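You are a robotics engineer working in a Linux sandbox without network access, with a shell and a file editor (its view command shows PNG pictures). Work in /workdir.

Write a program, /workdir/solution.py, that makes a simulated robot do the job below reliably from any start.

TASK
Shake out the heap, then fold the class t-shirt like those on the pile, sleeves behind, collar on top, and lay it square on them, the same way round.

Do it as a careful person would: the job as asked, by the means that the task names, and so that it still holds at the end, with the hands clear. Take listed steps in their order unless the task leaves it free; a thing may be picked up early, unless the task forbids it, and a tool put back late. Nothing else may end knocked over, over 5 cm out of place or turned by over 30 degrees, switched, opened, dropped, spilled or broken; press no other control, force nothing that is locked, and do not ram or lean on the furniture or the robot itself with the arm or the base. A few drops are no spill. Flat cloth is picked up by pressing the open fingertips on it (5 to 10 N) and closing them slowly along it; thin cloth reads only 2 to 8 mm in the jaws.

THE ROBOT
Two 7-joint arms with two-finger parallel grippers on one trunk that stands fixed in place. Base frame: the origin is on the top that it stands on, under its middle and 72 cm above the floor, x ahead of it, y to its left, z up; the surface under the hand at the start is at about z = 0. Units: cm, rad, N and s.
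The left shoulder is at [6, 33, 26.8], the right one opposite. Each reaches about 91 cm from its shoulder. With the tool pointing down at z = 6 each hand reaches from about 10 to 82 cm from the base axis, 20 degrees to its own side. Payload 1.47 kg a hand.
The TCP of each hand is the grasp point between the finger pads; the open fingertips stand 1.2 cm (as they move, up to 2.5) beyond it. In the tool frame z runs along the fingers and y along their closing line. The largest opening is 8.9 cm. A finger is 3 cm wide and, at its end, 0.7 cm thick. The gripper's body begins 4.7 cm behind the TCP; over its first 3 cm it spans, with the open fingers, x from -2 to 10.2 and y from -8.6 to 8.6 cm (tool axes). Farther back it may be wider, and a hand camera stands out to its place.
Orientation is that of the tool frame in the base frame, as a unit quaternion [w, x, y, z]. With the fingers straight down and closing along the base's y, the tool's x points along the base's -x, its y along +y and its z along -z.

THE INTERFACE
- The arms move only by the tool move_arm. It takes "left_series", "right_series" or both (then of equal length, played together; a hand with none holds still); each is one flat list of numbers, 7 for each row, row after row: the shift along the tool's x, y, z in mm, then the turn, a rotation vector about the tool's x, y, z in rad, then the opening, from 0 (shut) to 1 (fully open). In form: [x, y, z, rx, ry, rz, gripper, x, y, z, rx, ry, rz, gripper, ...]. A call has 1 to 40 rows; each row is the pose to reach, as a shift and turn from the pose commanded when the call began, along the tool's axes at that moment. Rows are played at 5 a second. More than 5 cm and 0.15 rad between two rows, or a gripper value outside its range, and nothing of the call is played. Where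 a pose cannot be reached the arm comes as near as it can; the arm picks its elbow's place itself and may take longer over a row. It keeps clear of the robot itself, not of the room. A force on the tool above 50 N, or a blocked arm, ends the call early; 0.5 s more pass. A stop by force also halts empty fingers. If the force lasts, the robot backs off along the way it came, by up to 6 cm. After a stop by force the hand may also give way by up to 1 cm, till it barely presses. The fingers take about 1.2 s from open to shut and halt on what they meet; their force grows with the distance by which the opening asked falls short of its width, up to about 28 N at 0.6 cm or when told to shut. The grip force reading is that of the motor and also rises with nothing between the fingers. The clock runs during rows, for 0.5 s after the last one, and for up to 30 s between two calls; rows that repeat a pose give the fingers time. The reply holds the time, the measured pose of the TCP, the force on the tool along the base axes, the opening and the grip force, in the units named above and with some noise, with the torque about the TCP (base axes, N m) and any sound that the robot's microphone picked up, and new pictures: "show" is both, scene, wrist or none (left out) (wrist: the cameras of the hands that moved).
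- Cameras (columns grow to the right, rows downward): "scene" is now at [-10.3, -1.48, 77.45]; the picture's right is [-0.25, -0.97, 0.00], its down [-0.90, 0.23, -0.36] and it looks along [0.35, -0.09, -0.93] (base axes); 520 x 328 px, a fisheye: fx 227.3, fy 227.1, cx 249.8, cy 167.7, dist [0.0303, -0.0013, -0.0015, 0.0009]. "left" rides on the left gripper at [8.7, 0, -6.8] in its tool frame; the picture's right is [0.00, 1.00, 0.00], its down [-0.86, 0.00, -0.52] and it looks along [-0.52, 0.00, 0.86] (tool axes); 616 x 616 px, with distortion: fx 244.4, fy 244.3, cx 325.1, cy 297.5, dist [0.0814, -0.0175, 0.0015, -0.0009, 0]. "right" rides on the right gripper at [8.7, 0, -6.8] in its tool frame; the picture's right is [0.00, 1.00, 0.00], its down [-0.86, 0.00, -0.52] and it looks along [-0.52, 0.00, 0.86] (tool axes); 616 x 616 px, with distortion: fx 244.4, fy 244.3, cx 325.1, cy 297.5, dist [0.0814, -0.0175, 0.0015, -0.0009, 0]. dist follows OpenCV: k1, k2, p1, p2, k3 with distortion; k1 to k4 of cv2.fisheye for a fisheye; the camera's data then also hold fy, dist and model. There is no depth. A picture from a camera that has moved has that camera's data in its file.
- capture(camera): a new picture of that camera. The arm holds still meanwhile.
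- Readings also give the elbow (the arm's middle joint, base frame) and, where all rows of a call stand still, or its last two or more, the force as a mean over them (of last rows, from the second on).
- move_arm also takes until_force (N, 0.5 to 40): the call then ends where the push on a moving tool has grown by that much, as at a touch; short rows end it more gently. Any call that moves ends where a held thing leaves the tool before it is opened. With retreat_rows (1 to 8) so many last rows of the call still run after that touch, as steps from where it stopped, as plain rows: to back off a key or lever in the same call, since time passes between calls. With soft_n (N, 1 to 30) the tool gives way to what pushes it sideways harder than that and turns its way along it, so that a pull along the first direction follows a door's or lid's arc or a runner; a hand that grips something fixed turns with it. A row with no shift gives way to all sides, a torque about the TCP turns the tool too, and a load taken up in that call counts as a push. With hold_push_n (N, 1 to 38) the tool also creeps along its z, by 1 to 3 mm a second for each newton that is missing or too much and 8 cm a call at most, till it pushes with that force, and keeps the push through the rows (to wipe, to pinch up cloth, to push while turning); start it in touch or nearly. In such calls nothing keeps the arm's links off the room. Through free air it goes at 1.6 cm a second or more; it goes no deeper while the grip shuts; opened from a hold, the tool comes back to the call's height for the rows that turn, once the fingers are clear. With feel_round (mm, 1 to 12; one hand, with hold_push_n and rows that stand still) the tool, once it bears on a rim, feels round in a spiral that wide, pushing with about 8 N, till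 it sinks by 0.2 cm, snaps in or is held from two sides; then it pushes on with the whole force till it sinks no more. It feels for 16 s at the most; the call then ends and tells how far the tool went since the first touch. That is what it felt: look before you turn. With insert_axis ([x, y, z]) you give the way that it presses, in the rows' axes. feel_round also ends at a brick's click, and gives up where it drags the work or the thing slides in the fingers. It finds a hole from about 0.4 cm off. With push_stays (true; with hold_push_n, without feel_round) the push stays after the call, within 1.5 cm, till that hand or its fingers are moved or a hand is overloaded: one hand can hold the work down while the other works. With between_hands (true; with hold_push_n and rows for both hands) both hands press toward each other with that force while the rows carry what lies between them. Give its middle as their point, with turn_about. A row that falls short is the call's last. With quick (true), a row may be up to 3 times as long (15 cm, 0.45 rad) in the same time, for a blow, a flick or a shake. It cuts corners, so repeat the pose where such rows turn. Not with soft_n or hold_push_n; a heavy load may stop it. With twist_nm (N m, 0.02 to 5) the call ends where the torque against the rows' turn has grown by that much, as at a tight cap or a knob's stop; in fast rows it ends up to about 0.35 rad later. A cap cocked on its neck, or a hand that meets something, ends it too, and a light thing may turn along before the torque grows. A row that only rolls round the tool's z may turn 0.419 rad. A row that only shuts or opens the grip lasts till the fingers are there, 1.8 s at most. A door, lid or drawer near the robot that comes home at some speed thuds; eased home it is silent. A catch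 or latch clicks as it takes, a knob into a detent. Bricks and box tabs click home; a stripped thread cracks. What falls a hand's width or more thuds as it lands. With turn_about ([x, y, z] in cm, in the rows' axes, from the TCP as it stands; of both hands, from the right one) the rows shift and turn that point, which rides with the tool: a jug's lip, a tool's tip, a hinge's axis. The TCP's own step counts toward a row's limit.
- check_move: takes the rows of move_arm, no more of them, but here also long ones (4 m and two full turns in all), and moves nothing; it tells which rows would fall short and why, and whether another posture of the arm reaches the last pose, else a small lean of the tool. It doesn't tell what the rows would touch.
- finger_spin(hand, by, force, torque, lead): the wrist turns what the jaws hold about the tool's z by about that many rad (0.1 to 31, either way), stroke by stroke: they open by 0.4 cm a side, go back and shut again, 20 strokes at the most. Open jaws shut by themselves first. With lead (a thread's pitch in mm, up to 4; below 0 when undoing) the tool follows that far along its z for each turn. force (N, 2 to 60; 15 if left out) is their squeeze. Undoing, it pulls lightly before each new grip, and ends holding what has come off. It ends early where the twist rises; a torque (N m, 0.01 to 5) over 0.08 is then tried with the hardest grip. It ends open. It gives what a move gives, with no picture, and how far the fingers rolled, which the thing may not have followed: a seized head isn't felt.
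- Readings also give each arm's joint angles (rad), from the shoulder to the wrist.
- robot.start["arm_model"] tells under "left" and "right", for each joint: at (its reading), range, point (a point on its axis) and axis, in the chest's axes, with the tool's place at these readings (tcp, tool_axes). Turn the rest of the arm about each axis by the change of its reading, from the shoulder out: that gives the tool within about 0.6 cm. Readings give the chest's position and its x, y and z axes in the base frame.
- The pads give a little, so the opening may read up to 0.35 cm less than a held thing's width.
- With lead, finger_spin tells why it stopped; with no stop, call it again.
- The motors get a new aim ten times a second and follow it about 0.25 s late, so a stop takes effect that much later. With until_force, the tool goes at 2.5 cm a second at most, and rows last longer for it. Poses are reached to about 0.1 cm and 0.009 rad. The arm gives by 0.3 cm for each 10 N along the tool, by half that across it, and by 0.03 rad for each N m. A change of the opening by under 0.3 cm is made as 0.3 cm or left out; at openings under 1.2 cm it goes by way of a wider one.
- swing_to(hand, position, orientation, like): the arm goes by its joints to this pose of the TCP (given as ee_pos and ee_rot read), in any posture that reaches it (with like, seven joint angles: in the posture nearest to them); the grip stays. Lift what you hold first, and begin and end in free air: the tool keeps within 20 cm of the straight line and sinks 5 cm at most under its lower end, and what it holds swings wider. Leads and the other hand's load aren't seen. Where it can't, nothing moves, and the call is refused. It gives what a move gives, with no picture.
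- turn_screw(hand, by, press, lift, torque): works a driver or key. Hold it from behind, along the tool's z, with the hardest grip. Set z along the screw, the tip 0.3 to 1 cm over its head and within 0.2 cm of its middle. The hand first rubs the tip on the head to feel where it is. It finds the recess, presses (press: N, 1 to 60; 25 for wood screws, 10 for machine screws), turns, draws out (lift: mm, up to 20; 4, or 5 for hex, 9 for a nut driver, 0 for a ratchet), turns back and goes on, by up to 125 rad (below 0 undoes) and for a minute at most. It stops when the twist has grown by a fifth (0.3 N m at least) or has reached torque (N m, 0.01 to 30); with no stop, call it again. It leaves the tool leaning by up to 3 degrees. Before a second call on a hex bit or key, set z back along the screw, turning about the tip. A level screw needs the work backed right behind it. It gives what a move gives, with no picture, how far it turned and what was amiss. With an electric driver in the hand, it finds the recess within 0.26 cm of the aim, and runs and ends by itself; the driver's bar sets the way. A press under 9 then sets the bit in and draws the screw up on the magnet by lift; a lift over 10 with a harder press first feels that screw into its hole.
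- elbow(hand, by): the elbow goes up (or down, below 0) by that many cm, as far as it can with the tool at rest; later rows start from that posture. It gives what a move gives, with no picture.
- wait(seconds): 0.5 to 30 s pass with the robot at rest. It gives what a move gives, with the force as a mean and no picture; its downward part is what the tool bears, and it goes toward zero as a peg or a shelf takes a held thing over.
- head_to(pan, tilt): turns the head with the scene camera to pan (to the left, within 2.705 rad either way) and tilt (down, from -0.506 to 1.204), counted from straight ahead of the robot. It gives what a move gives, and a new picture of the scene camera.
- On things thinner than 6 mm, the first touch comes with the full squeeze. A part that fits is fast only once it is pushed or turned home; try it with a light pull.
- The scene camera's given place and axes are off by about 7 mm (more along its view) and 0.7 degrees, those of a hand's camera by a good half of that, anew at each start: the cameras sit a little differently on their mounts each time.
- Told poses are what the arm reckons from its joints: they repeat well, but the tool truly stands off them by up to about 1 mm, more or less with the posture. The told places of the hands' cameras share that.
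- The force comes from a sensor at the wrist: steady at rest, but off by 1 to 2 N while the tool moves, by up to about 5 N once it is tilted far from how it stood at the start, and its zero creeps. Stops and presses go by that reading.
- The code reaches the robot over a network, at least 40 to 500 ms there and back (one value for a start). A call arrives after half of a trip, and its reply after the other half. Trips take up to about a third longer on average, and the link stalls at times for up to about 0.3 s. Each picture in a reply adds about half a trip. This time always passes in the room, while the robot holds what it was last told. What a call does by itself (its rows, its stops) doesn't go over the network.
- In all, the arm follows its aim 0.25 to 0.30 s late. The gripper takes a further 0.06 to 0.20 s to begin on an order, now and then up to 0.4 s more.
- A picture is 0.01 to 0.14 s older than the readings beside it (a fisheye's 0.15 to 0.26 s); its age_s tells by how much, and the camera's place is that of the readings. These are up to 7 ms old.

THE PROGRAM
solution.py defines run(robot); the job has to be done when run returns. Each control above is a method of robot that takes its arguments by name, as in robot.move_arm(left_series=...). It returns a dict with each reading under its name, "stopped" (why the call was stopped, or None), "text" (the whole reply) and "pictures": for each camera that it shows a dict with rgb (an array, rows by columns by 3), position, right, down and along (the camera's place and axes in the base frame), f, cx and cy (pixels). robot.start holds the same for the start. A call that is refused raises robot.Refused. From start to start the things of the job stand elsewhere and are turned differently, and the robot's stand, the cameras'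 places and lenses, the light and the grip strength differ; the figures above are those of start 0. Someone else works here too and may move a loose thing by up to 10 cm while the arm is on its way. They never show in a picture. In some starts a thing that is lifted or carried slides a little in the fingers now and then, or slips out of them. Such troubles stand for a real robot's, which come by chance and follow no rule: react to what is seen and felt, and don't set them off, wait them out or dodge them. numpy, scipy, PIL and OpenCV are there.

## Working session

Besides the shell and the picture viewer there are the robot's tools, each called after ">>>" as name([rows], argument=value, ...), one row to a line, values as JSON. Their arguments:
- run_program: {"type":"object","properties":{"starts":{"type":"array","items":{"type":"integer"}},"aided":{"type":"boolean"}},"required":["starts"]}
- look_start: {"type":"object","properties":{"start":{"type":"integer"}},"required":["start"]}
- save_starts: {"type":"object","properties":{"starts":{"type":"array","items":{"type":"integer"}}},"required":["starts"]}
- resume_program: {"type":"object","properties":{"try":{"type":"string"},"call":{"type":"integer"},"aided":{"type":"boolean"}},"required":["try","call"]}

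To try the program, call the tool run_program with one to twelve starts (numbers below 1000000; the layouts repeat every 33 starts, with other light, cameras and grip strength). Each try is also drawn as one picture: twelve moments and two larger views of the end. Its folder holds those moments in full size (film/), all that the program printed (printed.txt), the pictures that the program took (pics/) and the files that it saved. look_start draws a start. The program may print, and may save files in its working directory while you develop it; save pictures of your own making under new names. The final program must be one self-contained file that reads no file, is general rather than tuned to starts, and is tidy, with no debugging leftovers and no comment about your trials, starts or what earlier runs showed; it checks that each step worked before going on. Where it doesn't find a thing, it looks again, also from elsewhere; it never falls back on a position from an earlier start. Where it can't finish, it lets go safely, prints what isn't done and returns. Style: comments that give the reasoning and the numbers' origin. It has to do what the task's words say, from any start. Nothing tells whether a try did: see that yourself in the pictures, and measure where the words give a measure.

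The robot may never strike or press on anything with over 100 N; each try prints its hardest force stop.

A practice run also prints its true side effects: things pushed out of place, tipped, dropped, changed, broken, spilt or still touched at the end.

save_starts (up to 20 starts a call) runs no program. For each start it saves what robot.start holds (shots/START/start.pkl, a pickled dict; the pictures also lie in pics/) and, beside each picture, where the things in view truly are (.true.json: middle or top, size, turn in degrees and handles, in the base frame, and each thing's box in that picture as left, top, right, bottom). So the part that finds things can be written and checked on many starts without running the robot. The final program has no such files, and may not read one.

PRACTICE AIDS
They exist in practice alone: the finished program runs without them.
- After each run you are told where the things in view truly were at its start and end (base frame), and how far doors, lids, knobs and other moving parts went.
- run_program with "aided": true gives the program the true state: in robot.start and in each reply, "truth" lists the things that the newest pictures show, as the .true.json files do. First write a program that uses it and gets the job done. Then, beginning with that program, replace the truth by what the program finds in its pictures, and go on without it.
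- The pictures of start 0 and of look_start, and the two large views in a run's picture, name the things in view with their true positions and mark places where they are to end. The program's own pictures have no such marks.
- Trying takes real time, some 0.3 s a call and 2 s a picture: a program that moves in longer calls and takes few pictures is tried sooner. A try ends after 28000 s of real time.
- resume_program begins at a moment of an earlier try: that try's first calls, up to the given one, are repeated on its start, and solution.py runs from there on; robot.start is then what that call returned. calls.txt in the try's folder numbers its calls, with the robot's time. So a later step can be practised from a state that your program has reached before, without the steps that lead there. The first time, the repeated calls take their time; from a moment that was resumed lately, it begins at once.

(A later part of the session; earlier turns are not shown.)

```bash
cd /workdir; wc -c src/*.py; cat src/a_base.py src/b_sight.py
```

```text
  8096 src/a_base.py
  6179 src/b_sight.py
 19976 src/c_room.py
 17853 src/d_hands.py
  9073 src/e_eyes.py
 15113 src/f_open.py
  8667 src/g_lay.py
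  4798 src/h_fold.py
 14975 src/i_pile.py
  4067 src/j_job.py
108797 total
import itertools

import cv2
import numpy as np
from scipy import ndimage, optimize
from scipy.spatial.transform import Rotation

UP = np.array([0.0, 0.0, 1.0])
HANDS = ("left", "right")
OTHER = {"left": "right", "right": "left"}
SIDES = {"left": 1, "right": -1}
SHOULDER = {"left": np.array([6.0, 33.0, 26.8]), "right": np.array([6.0, -33.0, 26.8])}
MAX_OPENING = 8.9
QUARTERS, EIGHTHS = np.arange(4) * np.pi / 2, np.arange(8) * np.pi / 4


def unit(v):
    v = np.asarray(v, float)
    return v / (np.linalg.norm(v, axis=-1, keepdims=True) + 1e-12)


def wrap(angle):
    return (angle + np.pi) % (2 * np.pi) - np.pi


def heading(v):
    v = np.asarray(v, float)
    return np.arctan2(v[..., 1], v[..., 0])


def along(angle):
    return np.stack([np.cos(angle), np.sin(angle)], -1)


def left_of(v):
    v = np.asarray(v, float)
    return np.stack([-v[..., 1], v[..., 0]], -1)


def at_height(xy, z):
    xy = np.asarray(xy, float)[..., :2]
    return np.concatenate([xy, np.broadcast_to(np.asarray(z, float)[..., None], xy.shape[:-1] + (1,))], -1)


# ---------------------------------------------------------------- cameras

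def project(pic, points):
    """Pixels of base-frame points, and whether the picture shows them."""
    d = np.asarray(points, float) - pic["position"]
    x, y, z = d @ pic["right"], d @ pic["down"], d @ pic["along"]
    k = pic["dist"]
    if pic["model"] == "fisheye":
        r = np.hypot(x, y) + 1e-9
        angle = np.arctan2(r, z)
        bent = angle * np.polyval([k[3], k[2], k[1], k[0], 1.0], angle ** 2)
        u, v = x / r * bent, y / r * bent
        seen = angle < 1.05  # the lens goes black a little beyond this
    else:
        a, b = x / np.maximum(z, 1e-3), y / np.maximum(z, 1e-3)
        r2 = a * a + b * b
        gain = np.polyval([k[4], k[1], k[0], 1.0], r2)
        u = a * gain + 2 * k[2] * a * b + k[3] * (r2 + 2 * a * a)
        v = b * gain + k[2] * (r2 + 2 * b * b) + 2 * k[3] * a * b
        seen = (z > 0.1) & (r2 < 3.2)  # the picture's corners; beyond, the polynomial turns back
    px = np.stack([pic["f"] * u + pic["cx"], pic["fy"] * v + pic["cy"]], -1)
    rows, cols = pic["rgb"].shape[:2]
    seen &= (px[..., 0] > 1) & (px[..., 0] < cols - 2) & (px[..., 1] > 1) & (px[..., 1] < rows - 2)
    return px, seen


# ---------------------------------------------------------------- poses

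# A pose is seven numbers: the fingertips' place (z is that of their lowest edge), the heading of the
# hand's camera side, the lean (the way the fingertips are swung out, in rad) and the opening in cm.
# A way is an array of poses.
TIP, Z, TURN, LEAN, OPENING = slice(0, 3), 2, 3, slice(4, 6), 6
FINGER = 2.7  # from the TCP to the ends of the nearly shut fingers


def pose(tip=(0.0, 0.0, 0.0), turn=0.0, lean=(0.0, 0.0), opening=0.0):
    parts = [np.asarray(tip, float), np.asarray(turn, float)[..., None],
             np.asarray(lean, float), np.asarray(opening, float)[..., None]]
    shape = np.broadcast_shapes(*(part.shape[:-1] for part in parts))
    return np.concatenate([np.broadcast_to(part, shape + part.shape[-1:]) for part in parts], -1)


def changed(q, **parts):
    return pose(**{"tip": q[..., TIP], "turn": q[..., TURN], "lean": q[..., LEAN], "opening": q[..., OPENING], **parts})


def resampled(way, times):
    """The way's poses at fractional row numbers."""
    return np.stack([np.interp(times, np.arange(len(way)), column) for column in np.transpose(way)], -1)


def finer(way, parts):
    return resampled(way, np.arange((len(way) - 1) * parts + 1) / parts)


def fingers(q):
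    """The way the fingers point."""
    tilt = np.linalg.norm(q[..., LEAN], axis=-1)
    return at_height(unit(q[..., LEAN]) * np.sin(tilt)[..., None], -np.cos(tilt))


def tool_frame(q):
    """The TCP and the tool's axes; a leaning finger, 3 by 0.7 cm at its end, stands on an edge."""
    x = at_height(along(q[..., TURN]), 0)
    upright = np.stack([x, np.cross(x, UP), np.broadcast_to(-UP, x.shape)], -1)
    tilt = Rotation.from_rotvec(at_height(-left_of(q[..., LEAN]), 0).reshape(-1, 3)).as_matrix()
    axes = tilt.reshape(upright.shape) @ upright
    edge = np.abs(axes[..., 2, :2]) @ [[1.5], [0.7]]
    return q[..., TIP] - FINGER * axes[..., 2] + UP * edge, axes


def flange(q):
    """Where the hand's axis meets the arm, 24.7 cm behind the TCP in the arm model."""
    return q[..., TIP] - (FINGER + 24.7) * fingers(q)


def bearing(hand, p):
    """The heading from a shoulder; an arm gets behind the robot on the mast's side, so it counts on round that way."""
    return wrap(heading(np.asarray(p, float)[..., :2] - SHOULDER[hand][:2]) + SIDES[hand]) - SIDES[hand]


def roll(hand, q):
    """The last joint's angle: it reads zero with the camera facing away from the shoulder."""
    return q[..., TURN] - bearing(hand, flange(q))


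def facing(hand, way):
    """The way with whole turns added to its headings, so that the last joint stays in mid-range."""
    rolls = roll(hand, way)
    middle = (rolls.max(-1, keepdims=True) + rolls.min(-1, keepdims=True)) / 2
    return changed(way, turn=way[..., TURN] + wrap(middle) - middle)


class Arms:
    """Moves the hands through poses given in the base frame."""

    def __init__(self, robot):
        self.robot, self.now = robot, robot.start
        self.asked = {h: self.now[h + "_grip_width"] for h in HANDS}

    def call(self, name, **arguments):
        self.now = getattr(self.robot, name)(**arguments)
        return self.now

    def width(self, hand):
        return self.now[hand + "_grip_width"]

    def measured(self, hand):
        w, x, y, z = self.now[hand + "_ee_rot"]
        return np.array(self.now[hand + "_ee_pos"], float), Rotation.from_quat([x, y, z, w]).as_matrix()

    def where(self, hand):
        p, axes = self.measured(hand)
        lean = unit(axes[:2, 2]) * np.arccos(np.clip(-axes[2, 2], -1, 1))
        upright = Rotation.from_rotvec(at_height(left_of(lean), 0)).as_matrix() @ axes
        q = pose(p, heading(upright[:, 0]), lean, self.asked[hand])
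        q[TIP] += p - tool_frame(q)[0]
        # The last joint tells which of the headings a full turn apart the wrist is really at.
        q[TURN] += 2 * np.pi * np.round((self.now[hand + "_joint angles"][6] * SIDES[hand] - roll(hand, q)) / (2 * np.pi))
        return q

    def series(self, rows):
        """Rows of poses as move_arm takes them."""
        series = {}
        for hand, way in rows.items():
            (p, axes), (places, turned) = self.measured(hand), tool_frame(way)
            numbers = np.c_[10 * (places - p) @ axes, Rotation.from_matrix(axes.T @ turned).as_rotvec(),
                            np.clip(way[:, OPENING] / MAX_OPENING, 0, 1)]
            series[hand + "_series"] = numbers.round(4).ravel().tolist()
        return series

    def play(self, rows, **options):
        """Sends rows as they are; False where the robot stopped."""
        rows = {h: np.array(way) for h, way in rows.items()}
        for first in range(0, max(map(len, rows.values())), 40):
            part = {h: way[first:first + 40] for h, way in rows.items()}
            self.asked.update({h: way[-1, OPENING] for h, way in part.items()})
            if self.call("move_arm", **self.series(part), **options)["stopped"]:
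                return False
        return True

    def go(self, ways, step=4.3, **options):
        """Plays the hands' ways together, at most step cm a row and within move_arm's limits."""
        ways = {h: np.vstack([self.where(h), way]) for h, way in ways.items()}
        legs = np.diff(list(ways.values()), axis=1)
        turns = np.linalg.norm(legs[..., TURN:OPENING], axis=-1) / (0.4 if options.get("quick") else 0.135)
        counts = np.ceil(np.maximum(np.linalg.norm(legs[..., TIP], axis=-1) / step, turns).max(0) + 1e-6)
        times = np.concatenate([leg + np.arange(1, count + 1) / count for leg, count in enumerate(counts)])
        return self.play({h: resampled(way, times) for h, way in ways.items()}, **options)

    def picture(self, camera):
        return self.robot.capture(camera=camera)["pictures"][camera]


# ---------------------------------------------------------------- seeing from above

class Grid:
    """Square cells on the table's plane; arrays over it are indexed [x, y]."""

    def __init__(self, middle, half, cell):
        self.cell, self.corner = cell, np.asarray(middle, float)[:2] - half
        steps = np.arange(0, 2 * half, cell)
        self.xy = self.corner + np.stack(np.meshgrid(steps, steps, indexing="ij"), -1)

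    def read(self, array, xy, outside=0.0):
        """The array's values at places, interpolated."""
        index = np.moveaxis((np.asarray(xy, float)[..., :2] - self.corner) / self.cell, -1, 0)
        flat = ndimage.map_coordinates(array.astype(np.float32), index.reshape(2, -1), order=1, cval=outside)
        return flat.reshape(index.shape[1:])


def log_colours(pic, points):
    """log(R/G), log(B/G) and log(G) where the points show; the ratios hardly change with the light."""
    px, seen = project(pic, points)
    px = np.where(seen[..., None], px, 0).astype(np.float32)
    smooth = cv2.GaussianBlur(pic["rgb"].astype(np.float32), (0, 0), 0.7)
    r, g, b = np.moveaxis(np.log(cv2.remap(smooth, px[..., 0], px[..., 1], cv2.INTER_LINEAR) + 3), -1, 0)
    return np.stack([r - g, b - g, g], -1), seen


def behind(eye, points, balls):
    """Which points the balls (x, y, z, radius) hide from the eye."""
    rays = unit(points - eye).astype(np.float32)
    hidden = np.zeros(rays.shape[:-1], bool)
    for ball in balls:
        distance = np.linalg.norm(ball[:3] - eye)
        if distance > ball[3]:
            hidden |= rays @ ((ball[:3] - eye) / distance) > np.sqrt(1 - (ball[3] / distance) ** 2)
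    return hidden


class View:
    """The cloth around a place as seen from above, put together from pictures."""

    def __init__(self, sights, middle, height=0.5, half=34.0, cell=0.25, pile=None):
        """sights: (picture, balls that stand in its way), the best first."""
        self.grid = Grid(middle, half, cell)
        points = at_height(self.grid.xy, height)
        self.colours, self.seen = np.zeros(points.shape, np.float32), np.zeros(points.shape[:2], bool)
        for pic, balls in sights:
            colours, seen = log_colours(pic, points)
            seen &= ~behind(pic["position"], points, balls) & ~self.seen
            if pile:
                seen &= ~pile.hides(pic["position"], points)
            if pic["model"] != "fisheye":
                # The fingertips reach up to 25 rows below the middle of a hand camera's picture.
                seen &= project(pic, points)[0][..., 1] < pic["cy"] + 20
            self.colours[seen] = colours[seen]
            self.seen |= seen
        self.teal = self.seen & is_cloth(self.colours)
        self.mask = self.points = self.picture = None

    def of(self, piece):
        """Makes it the view of one piece: its cells, its points and those of its print."""
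        self.mask, self.points, self.picture = piece, self.grid.xy[piece], self.grid.xy[self.orange() & piece]
        return self

    def pieces(self, allowed=True):
        """The pieces of cloth larger than a palm, their prints included."""
        labels, _ = ndimage.label(ndimage.binary_opening(self.teal & allowed))
        large = [k for k, cells in enumerate(np.bincount(labels.ravel())) if k and cells * self.grid.cell ** 2 > 60]
        pieces = [(labels == k) | (self.orange() & hull(labels == k)) for k in large]
        # The print's lettering may run out at a fold; closing gaps of 1.5 cm keeps it inside.
        return [ndimage.binary_fill_holes(piece | ndimage.binary_closing(piece, iterations=round(0.8 / self.grid.cell)))
                for piece in pieces]

    def orange(self):
        """The print is much less blue than the table's wood, and redder unless the picture's red is at its top."""
        wood = np.median(self.colours[self.seen & ~self.teal & ndimage.binary_dilation(self.teal, iterations=24)], 0)
        off = self.colours - wood
        red = (off[..., 0] > 0.1) | (self.colours[..., 0] + self.colours[..., 2] > np.log(245))
        return ndimage.binary_opening(self.seen & red & (off[..., 1] < -0.2) & (off[..., 2] > -0.65))

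    def shows_print(self, least=8):
        """The print's orange covers about 20 square cm."""
        return len(self.picture) * self.grid.cell ** 2 > least

    def roughness(self):
        """How much lighter or darker, in per cent, the most rumpled tenth of the piece is than what lies around."""
        inner = ndimage.binary_erosion(self.mask & self.teal, iterations=5)
        near, wide = (ndimage.gaussian_filter(self.colours[..., 2] * inner, reach)[inner]
                      / ndimage.gaussian_filter(inner * 1.0, reach)[inner] for reach in (2, 10))
        return 100 * np.percentile(np.abs(near - wide), 90) if inner.any() else 100.0

    def area(self, mask):
        return np.count_nonzero(mask) * self.grid.cell ** 2


def hull(mask):
    filled = np.zeros(mask.shape, np.uint8)
    if mask.any():
        cv2.fillConvexPoly(filled, cv2.convexHull(cv2.findNonZero(mask.astype(np.uint8))), 1)
    return filled > 0


def corner(points, outward):
    """The cloth's last point in a direction, and the way out through it."""
    depth = points @ unit(outward)
    ends = points[depth > depth.max() - 0.4]
    tip = ends[np.linalg.norm(ends - points[np.argmax(depth)], axis=1) < 4].mean(0)
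    return tip, unit(tip - points[np.linalg.norm(points - tip, axis=1) < 4].mean(0))


def farthest(points, place):
    return corner(points, points[np.argmax(np.linalg.norm(points - place[:2], axis=1))] - place[:2])


def box(points):
    """Middle, heading of the long side, length and width of the least rectangle round points."""
    middle, sides, degrees = cv2.minAreaRect(points.astype(np.float32))
    return np.array(middle), np.radians(degrees + 90 * (sides[1] > sides[0])), max(sides), min(sides)


def edges(points, stations):
    """The least and the greatest second coordinate of points at these first coordinates."""
    rows = [points[np.abs(points[:, 0] - station) < 0.6, 1] for station in stations]
    return np.transpose([(row.min(), row.max()) if len(row) else (np.nan, np.nan) for row in rows])
```

```bash
cd /workdir; cat src/d_hands.py
```

```text
# ---------------------------------------------------------------- the hands at work

PINCH_SPAN = 3.0
CLOSE = 1.8  # about the error of the balls that stand for an arm
# How readily a pose gives way (see ease): at a pinch both fingertips have to meet the cloth together.
AT_PINCH, WITH_CLOTH, IN_THE_AIR = (0, 0, 0.12, 0.15, 0.04), (0, 0, 0.3, 0.35, 0.3), (4, 4, 0.6, 0.3, 0.3)


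class Setback(Exception):
    """A step has not worked; the job goes on from what is then seen."""


def from_pinch(count):
    """The give of a way that begins with a pinch."""
    return np.array([AT_PINCH] + [WITH_CLOTH] * (count - 1))


def at_row(ways, rows):
    return {h: way[rows] for h, way in ways.items()}


def joined(*parts):
    return {h: np.vstack([part[h] for part in parts]) for h in parts[0]}


def crossed(ways):
    """Whether, seen from above, one arm passes over the other anywhere on these ways."""
    if len(ways) < 2:
        return False
    ends = {h: way[:, :2] for h, way in ways.items()}
    sides = [[np.sum(left_of(ends[h] - SHOULDER[h][:2]) * (p - ends[h]), -1) for p in (ends[OTHER[h]], SHOULDER[OTHER[h]][:2])]
             for h in HANDS]
    return bool(np.any(np.all(np.prod(sides, 1) < 0, 0)))


class Hands(Arms):
    def __init__(self, robot):
        super().__init__(robot)
        self.room, self.holding, self.elbow_set = None, set(), dict.fromkeys(HANDS, np.inf)
        self.ahead = {}  # the ways that the hands are to go with what they pinch
        self.setbacks, self.dice = 0, np.random.default_rng(0)

    def arrived(self, ways, within):
        return all(np.linalg.norm((self.where(h) - way[-1])[TIP]) < within for h, way in ways.items())

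    def move(self, ways, within=2.0, **options):
        """Like go, and makes sure that the hands arrived and still hold what they held."""
        ways = {h: np.vstack([self.where(h), way]) for h, way in ways.items()}
        rest = at_row(ways, slice(1, None))
        for close in (CLOSE, 3 * CLOSE):
            self.set_elbows(rest, close)
            self.go(rest, **options)
            self.check_grips()
            stop = self.now["stopped"]
            if "until_force" in options or (not stop and self.arrived(ways, within)):
                return
            nearest = max(1, np.argmin(sum(np.linalg.norm((way - self.where(h))[:, TIP], axis=1) for h, way in ways.items())))
            # Where cloth has dropped off an open finger, it can go on from there; where an arm was short of room,
            # it can with the elbow set anew and the hands leant farther out of each other's way.
            if stop and "left the tool" not in stop:
                break
            rest = at_row(ways, slice(nearest, None))
            if not stop and self.holding >= set(ways):
                rest = ease(rest, self.margins, np.divide(WITH_CLOTH, 2), 2 * CLOSE)[0]
        self.go(at_row(ways, slice(nearest - 1, None, -1)))  # back to where there was room
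        raise Setback(stop or "a hand falls short of where it is sent")

    def check_grips(self):
        lost = {h for h in self.holding if self.width(h) < 0.08}  # one layer reads 0.2 cm
        self.holding -= lost
        if lost:
            raise Setback(f"the cloth is not in the {' and '.join(sorted(lost))} hand")

    def margins(self, ways):
        return self.room.for_arms({**{h: self.where(h) for h in self.holding}, **ways})

    def choose(self, options, costs=0.0, give=WITH_CLOTH, enough=2.0, tries=4, margins=None):
        """Of options, each {hand: way}, the one with most room for least cost, eased where it needs it.

        Returns its number, its ways and its room.
        """
        def rate(ways):
            rooms = np.minimum(margins(ways).min(-1), enough)
            return rooms.min() + rooms.mean(), rooms.min()

        margins = margins or self.margins
        rolled = [sum(abs(way[0, TURN] - self.where(h)[TURN]) for h, way in option.items()) for option in options]
        costs = np.add(costs, 0.1 * np.array(rolled)) + [2.5 * crossed(option) for option in options]
        # A step that has failed should not be tried in just the same way for ever.
        costs += self.dice.uniform(0, np.clip(0.4 * (self.setbacks - 1), 0, 1.5), len(options))
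        scores, rooms = np.transpose([rate(option) for option in options])
        k = np.argmax(scores - costs)
        best = (scores[k] - costs[k], k, options[k], rooms[k])
        # Easing wins back most of the room that an option lacks, so its cost counts for more.
        for k in np.argsort(costs - 0.3 * scores)[:tries]:
            if 2 * enough - costs[k] > best[0] + 0.5:
                ways, price = ease(options[k], margins, give, enough)
                score, room = rate(ways)
                if score - price - costs[k] > best[0]:
                    best = (score - price - costs[k], k, ways, room)
        return best[1:]

    def parked(self, hand):
        """Folded up beside its own shoulder, on the side where the hand is now."""
        angle = SIDES[hand] * (0.2 if abs(bearing(hand, flange(self.where(hand)))) < np.pi / 2 else -2.8)
        return pose(at_height(SHOULDER[hand][:2] + 24 * along(angle), 43), angle, opening=PINCH_SPAN)

    @staticmethod
    def route(hand, start, goal, height, level=0.0, tucked=None, passing=None):
        """Corners of a way up to height, across at level and down: poses with (bearing, radius) for (x, y).

        tucked is the radius, and passing the roll, at which the hand goes between its pedestal and the mast.
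        """
        keys = np.array([start] * 4 + [goal] * 4)
        off = flange(keys)[:, :2] - SHOULDER[hand][:2]
        keys[:, 0], keys[:, 1], keys[:, TURN] = bearing(hand, flange(keys)), np.linalg.norm(off, axis=1), roll(hand, keys)
        keys[1:7, Z] = np.maximum(keys[1:7, Z], height)
        keys[3:5, Z] = np.maximum(keys[3:5, Z], level)
        if tucked:
            # The mast leans back, so an arm that is to reach round it comes from farther behind.
            inward = -SIDES[hand] * keys[2:6, 0]
            keys[2:6, 0] = -SIDES[hand] * np.where((inward > 1.8) & (keys[2:6, 1] > 28), np.maximum(inward, 2.5), inward)
            keys[2:6, 1], keys[2:6, Z], keys[2:6, LEAN] = tucked, np.maximum(keys[2:6, Z], 29), 0
            keys[3:5, TURN] = keys[3:5, TURN] if passing is None else passing
        # The farther out, the lower the hand must be held.
        highest = np.sqrt(np.maximum(60 ** 2 - (keys[:, 1] - WRIST_OFFSET) ** 2, 150)) + 27 * (1 + fingers(keys)[:, 2])
        keys[1:7, Z] = np.minimum(keys[:, Z], highest)[1:7]
        return keys

    @staticmethod
    def rows_through(routes):
        """The routes as ways with about 5 cm or 0.3 rad from row to row."""
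        keys = np.array(list(routes.values()))
        legs = np.diff(keys, axis=1)
        radius = np.maximum(keys[:, 1:, 1], keys[:, :-1, 1])
        needs = [np.sqrt((legs[..., 0] * radius) ** 2 + legs[..., 1] ** 2 + legs[..., Z] ** 2) / 5, np.abs(legs[..., 0]) / 0.25,
                 np.abs(legs[..., 0] + legs[..., TURN]) / 0.3, np.linalg.norm(legs[..., LEAN], axis=-1) / 0.15]
        counts = np.ceil(np.max(needs, (0, 1)) - 0.02)
        times = np.concatenate([[0]] + [leg + np.arange(1, count + 1) / count for leg, count in enumerate(counts)] + [[7]])
        ways = {}
        for hand, route in routes.items():
            rows = resampled(route, times)
            angle, radius = rows[:, 0].copy(), rows[:, 1:2].copy()
            rows[:, :2] = 0
            rows[:, :2] = SHOULDER[hand][:2] + radius * along(angle) - flange(rows)[:, :2]
            ways[hand] = changed(rows, turn=rows[:, TURN] + angle)
        return ways

    def find_way(self, starts, goals, height):
        """The way with most room for the hands in goals, and how much less it has than it could."""
        still = {h: q for h, q in starts.items() if h not in goals}
        ends = self.room.for_arms({**still, **{h: np.array([starts[h], goals[h]]) for h in goals}}).min()
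        enough, found = min(ends, 2.0), []  # no way has more room than its ends
        tucks = [(hands, radius, passing) for hands in {*((h,) for h in goals), tuple(goals)}
                 for radius, passing in ((21.0, None), (18.0, None), (19.0, -np.pi / 2), (19.0, np.pi / 2))]
        for level, (hands, *tuck) in [(z, ((), None)) for z in (0, 21, 32, 42)] + [(z, t) for z in (29, 41) for t in sorted(tucks, key=str)]:
            ways = self.rows_through({h: self.route(h, starts[h], goals[h], height, level, *tuck * (h in hands)) for h in goals})
            margins = self.room.for_arms({**still, **ways}).min(-1)
            if margins.min() > enough - 0.5:
                return ways, 0.0
            found.append((np.sum(np.maximum(enough - margins, 0) ** 2), margins.min(), ways))
        best = max((entry[1:] for entry in found), key=lambda entry: entry[0])
        for _, _, seed in sorted(found, key=lambda entry: entry[0])[:3]:
            lows = np.array([way[:, Z] for way in seed.values()])
            count = lows.shape[1]
            # The ends stay where they are, a hand near the table goes straight up or down, and none sinks.
            from_ends = np.minimum(np.arange(count), count - 2 - np.arange(count))
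            free = np.clip(from_ends / 3, 0, 1) * np.clip(lows.min(0) / 10, 0, 1)

            def margins(ways):
                sunk = [way[..., Z] - np.minimum(low, height) + 2 for way, low in zip(ways.values(), lows)]
                return np.concatenate([self.room.for_arms({**still, **ways}), np.stack(sunk, -1)], -1)

            ways = ease(seed, margins, np.outer(free, IN_THE_AIR), 2.0)[0]
            best = max(best, (margins(ways).min(), ways), key=lambda entry: entry[0])
            if best[0] > enough - 1:
                break
        return best[1], enough - best[0]

    def travel(self, goals, height=9.0):
        """Takes hands to poses by a way that has room; an empty hand with nothing to do is parked."""
        goals = dict(goals)
        for idle in set(HANDS) - set(goals) - self.holding:
            if np.linalg.norm((self.parked(idle) - self.where(idle))[TIP]) > 1:
                goals[idle] = self.parked(idle)
        if all(np.linalg.norm((q - self.where(h))[[0, 1, TURN]] * [1, 1, 10]) < 2 for h, q in goals.items()):
            height = 0.0
        orders = [[goals]] if goals else [[]]
        if len(goals) == 2:
            # In turn; or one of them makes way for the other first.
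            orders += [[{h: goals[h]}, {OTHER[h]: goals[OTHER[h]]}] for h in HANDS]
            orders += [[{h: self.parked(h)}, {OTHER[h]: goals[OTHER[h]]}, {h: goals[h]}] for h in HANDS if h not in self.holding]
        best = (np.inf, [])
        for order in orders:
            places, lack, legs = {h: self.where(h) for h in HANDS}, 0.0, []
            for part in order:
                ways, short = self.find_way(places, part, height)
                places.update(part)
                lack = max(lack, short, -self.room.for_arms(places).min() * (part is not order[-1]))
                legs.append(ways)
                if lack > best[0]:
                    break
            best = min(best, (lack, legs), key=lambda entry: entry[0])
            if best[0] < 1.2:
                break
        if best[0] > 3.5:
            raise Setback("there is no room for the hands to pass")
        for ways in best[1]:
            self.follow(ways)

    def follow(self, ways):
        """Plays ways from their second row on, in parts of 0.9 rad round the arms' bases, so that they stay upright."""
        rounds = np.max([np.cumsum(np.abs(np.diff(bearing(h, flange(way))))) for h, way in ways.items()], 0)
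        high = np.flatnonzero(np.min([way[:, Z] for way in ways.values()], 0) > 8)
        stops = {*(np.flatnonzero(np.diff(rounds // 0.9)) + 1), len(rounds)}
        if len(high) and high[-1] > 0 and rounds[-1] % 0.9 > 0.4:
            stops.add(high[-1])
        first = 0
        for stop in sorted(stops):
            self.move({h: way[first + 1:stop + 1] for h, way in ways.items()}, step=8, quick=True)
            first = stop

    def set_elbow(self, hand, swivel):
        """Rows turn the third joint along with the first, till the elbow lies on its side; this puts it in place."""
        def aside():
            return -SIDES[hand] * (self.now[hand + "_elbow"] - SHOULDER[hand])[:2] @ left_of(along(bearing(hand, flange(q))))

        def joints():
            return np.array(self.now[hand + "_joint angles"])

        def swing(like):
            self.call("swing_to", hand=hand, position=self.now[hand + "_ee_pos"], orientation=self.now[hand + "_ee_rot"],
                      like=like.tolist())

        q, side = self.where(hand), np.sign(swivel)
        if np.abs(np.r_[joints(), swivel] - self.elbow_set[hand]).max() < 0.2:
            return
        try:
            if abs(aside()) > 7 if side == 0 else side * aside() < -4:
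                self.call("elbow", hand=hand, by=30)
            if side:
                # The elbow goes down on the side where it is, so a small swing first takes it over the top.
                for angle in (0.2, 0.45):
                    if side * aside() < 2 and q[Z] > 7:
                        swing(min(posture(hand, q, angle * side)[0], key=lambda like: np.abs(like - joints()).max()))
                drop = self.now[hand + "_elbow"][2] - posture(hand, q, swivel)[1]
                if side * aside() > 1 and drop > 2:
                    self.call("elbow", hand=hand, by=-drop)
            # A swing also takes joints back from their ends, but the tool strays by some cm on the way.
            elif q[Z] > 7 and np.linalg.norm((q - self.where(OTHER[hand]))[TIP]) > 24:
                upright = min(posture(hand, q)[0], key=lambda like: abs(like[2]))
                upright[0] = -SIDES[hand] * bearing(hand, flange(q))
                if np.abs(joints() - upright)[[0, 2, 4]].max() > 0.9:
                    swing(upright)
        except self.robot.Refused:
            pass  # the elbow is as near to its place as it gets there
        self.elbow_set[hand] = np.r_[joints(), swivel]

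    def set_elbows(self, ways, close=CLOSE):
        """Upright, but laid back where these ways take the arm close round the mast."""
        for hand, way in ways.items():
            way = np.vstack([self.where(hand), way, self.ahead.get(hand, way)])
            round_mast = (past_mast(hand, way, arm_balls(hand, way)) < close) & (flange(way)[:, 0] < -8)
            self.set_elbow(hand, SWIVEL * round_mast.any())

    def touch_down(self, poses):
        """Sets the fingertips on the cloth: on the table its height is known, on the pile it is felt for."""
        unsure = max(q[Z] for q in poses.values()) > 2
        self.travel({h: q + pose((4 if unsure else 0.3) * UP) for h, q in poses.items()}, height=14 if unsure else 9)
        for hand in poses if unsure else ():
            self.move({hand: poses[hand] - pose(2.5 * UP)}, step=0.4, until_force=3)
        self.set_elbows(poses)

    def pinch(self, ways, span=PINCH_SPAN, inward=None, lifted=None):
        """At the ways' first poses, presses the open fingertips on the cloth with 7 N, closes them slowly and lifts it.

        A hand that comes up empty tries again, wider, and a little toward the place inward if there is one.
        """
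        poses = at_row(ways, 0)
        for _ in range(3):
            self.ahead.update(ways)
            self.touch_down({h: changed(q, opening=span) for h, q in poses.items()})
            openings = np.r_[span, span, np.arange(span - 0.7, 0.8, -0.7), 0]
            self.play({h: changed(self.where(h), opening=openings) for h in poses}, hold_push_n=7)
            self.holding |= set(poses)
            self.go({h: lifted[h] if lifted else self.where(h) + pose(3 * UP) for h in poses})
            empty = [h for h in poses if self.width(h) < 0.08]
            if not empty:
                return
            self.let_go(*empty, rise=1.0, span=span)
            poses = {h: poses[h] + (0 if inward is None else pose(at_height(1.5 * unit(inward - poses[h][:2]), 0))) for h in empty}
            span += 0.7
        raise Setback("the fingers do not get hold of the cloth")

    def stretch(self, ways):
        """Draws the hands apart to the ways' first poses; returns the ways, narrowed if the cloth got taut before.

        A pull of 4 N tells that, and is well below what tears it out of a pinch.
        """
        self.move(at_row(ways, 0), until_force=4)
        if self.now["stopped"]:
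            wanted, got = ((poses["left"] - poses["right"])[..., TIP] for poses in (ways, {h: self.where(h) for h in HANDS}))
            inward = pose(unit(wanted) * (np.linalg.norm(wanted[0]) + 1.5 - np.linalg.norm(got)) / 2)
            ways = {h: ways[h] - s * inward for h, s in SIDES.items()}
            self.move(at_row(ways, 0))
        return ways

    def let_go(self, *hands, rise=8.0, span=PINCH_SPAN):
        """Opens the fingers and draws them back along their length, or straight up where that has more room."""
        self.holding -= set(hands)
        self.ahead = {h: way for h, way in self.ahead.items() if h in self.holding}
        if hands:
            now = {h: changed(self.where(h), opening=span) for h in hands}
            options = [{h: np.array([q, q + pose(rise * (UP * upward - fingers(q) * (1 - upward)))]) for h, q in now.items()}
                       for upward in (0, 1)]
            self.move(self.choose(options, [0, 0.2], tries=0)[1])

    def shake(self, direction):
        """Three jerks of 7 cm to each side, each with a drop of 4 cm."""
        jerks = [at_height(7 * s * direction, -dip) for s, dip in ((1, 0), (-1, 4), (1, 0), (-1, 4), (1, 0), (0, 0), (0, 0))]
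        self.play({h: self.where(h) + pose(jerks) for h in self.holding}, quick=True)
        self.check_grips()
```

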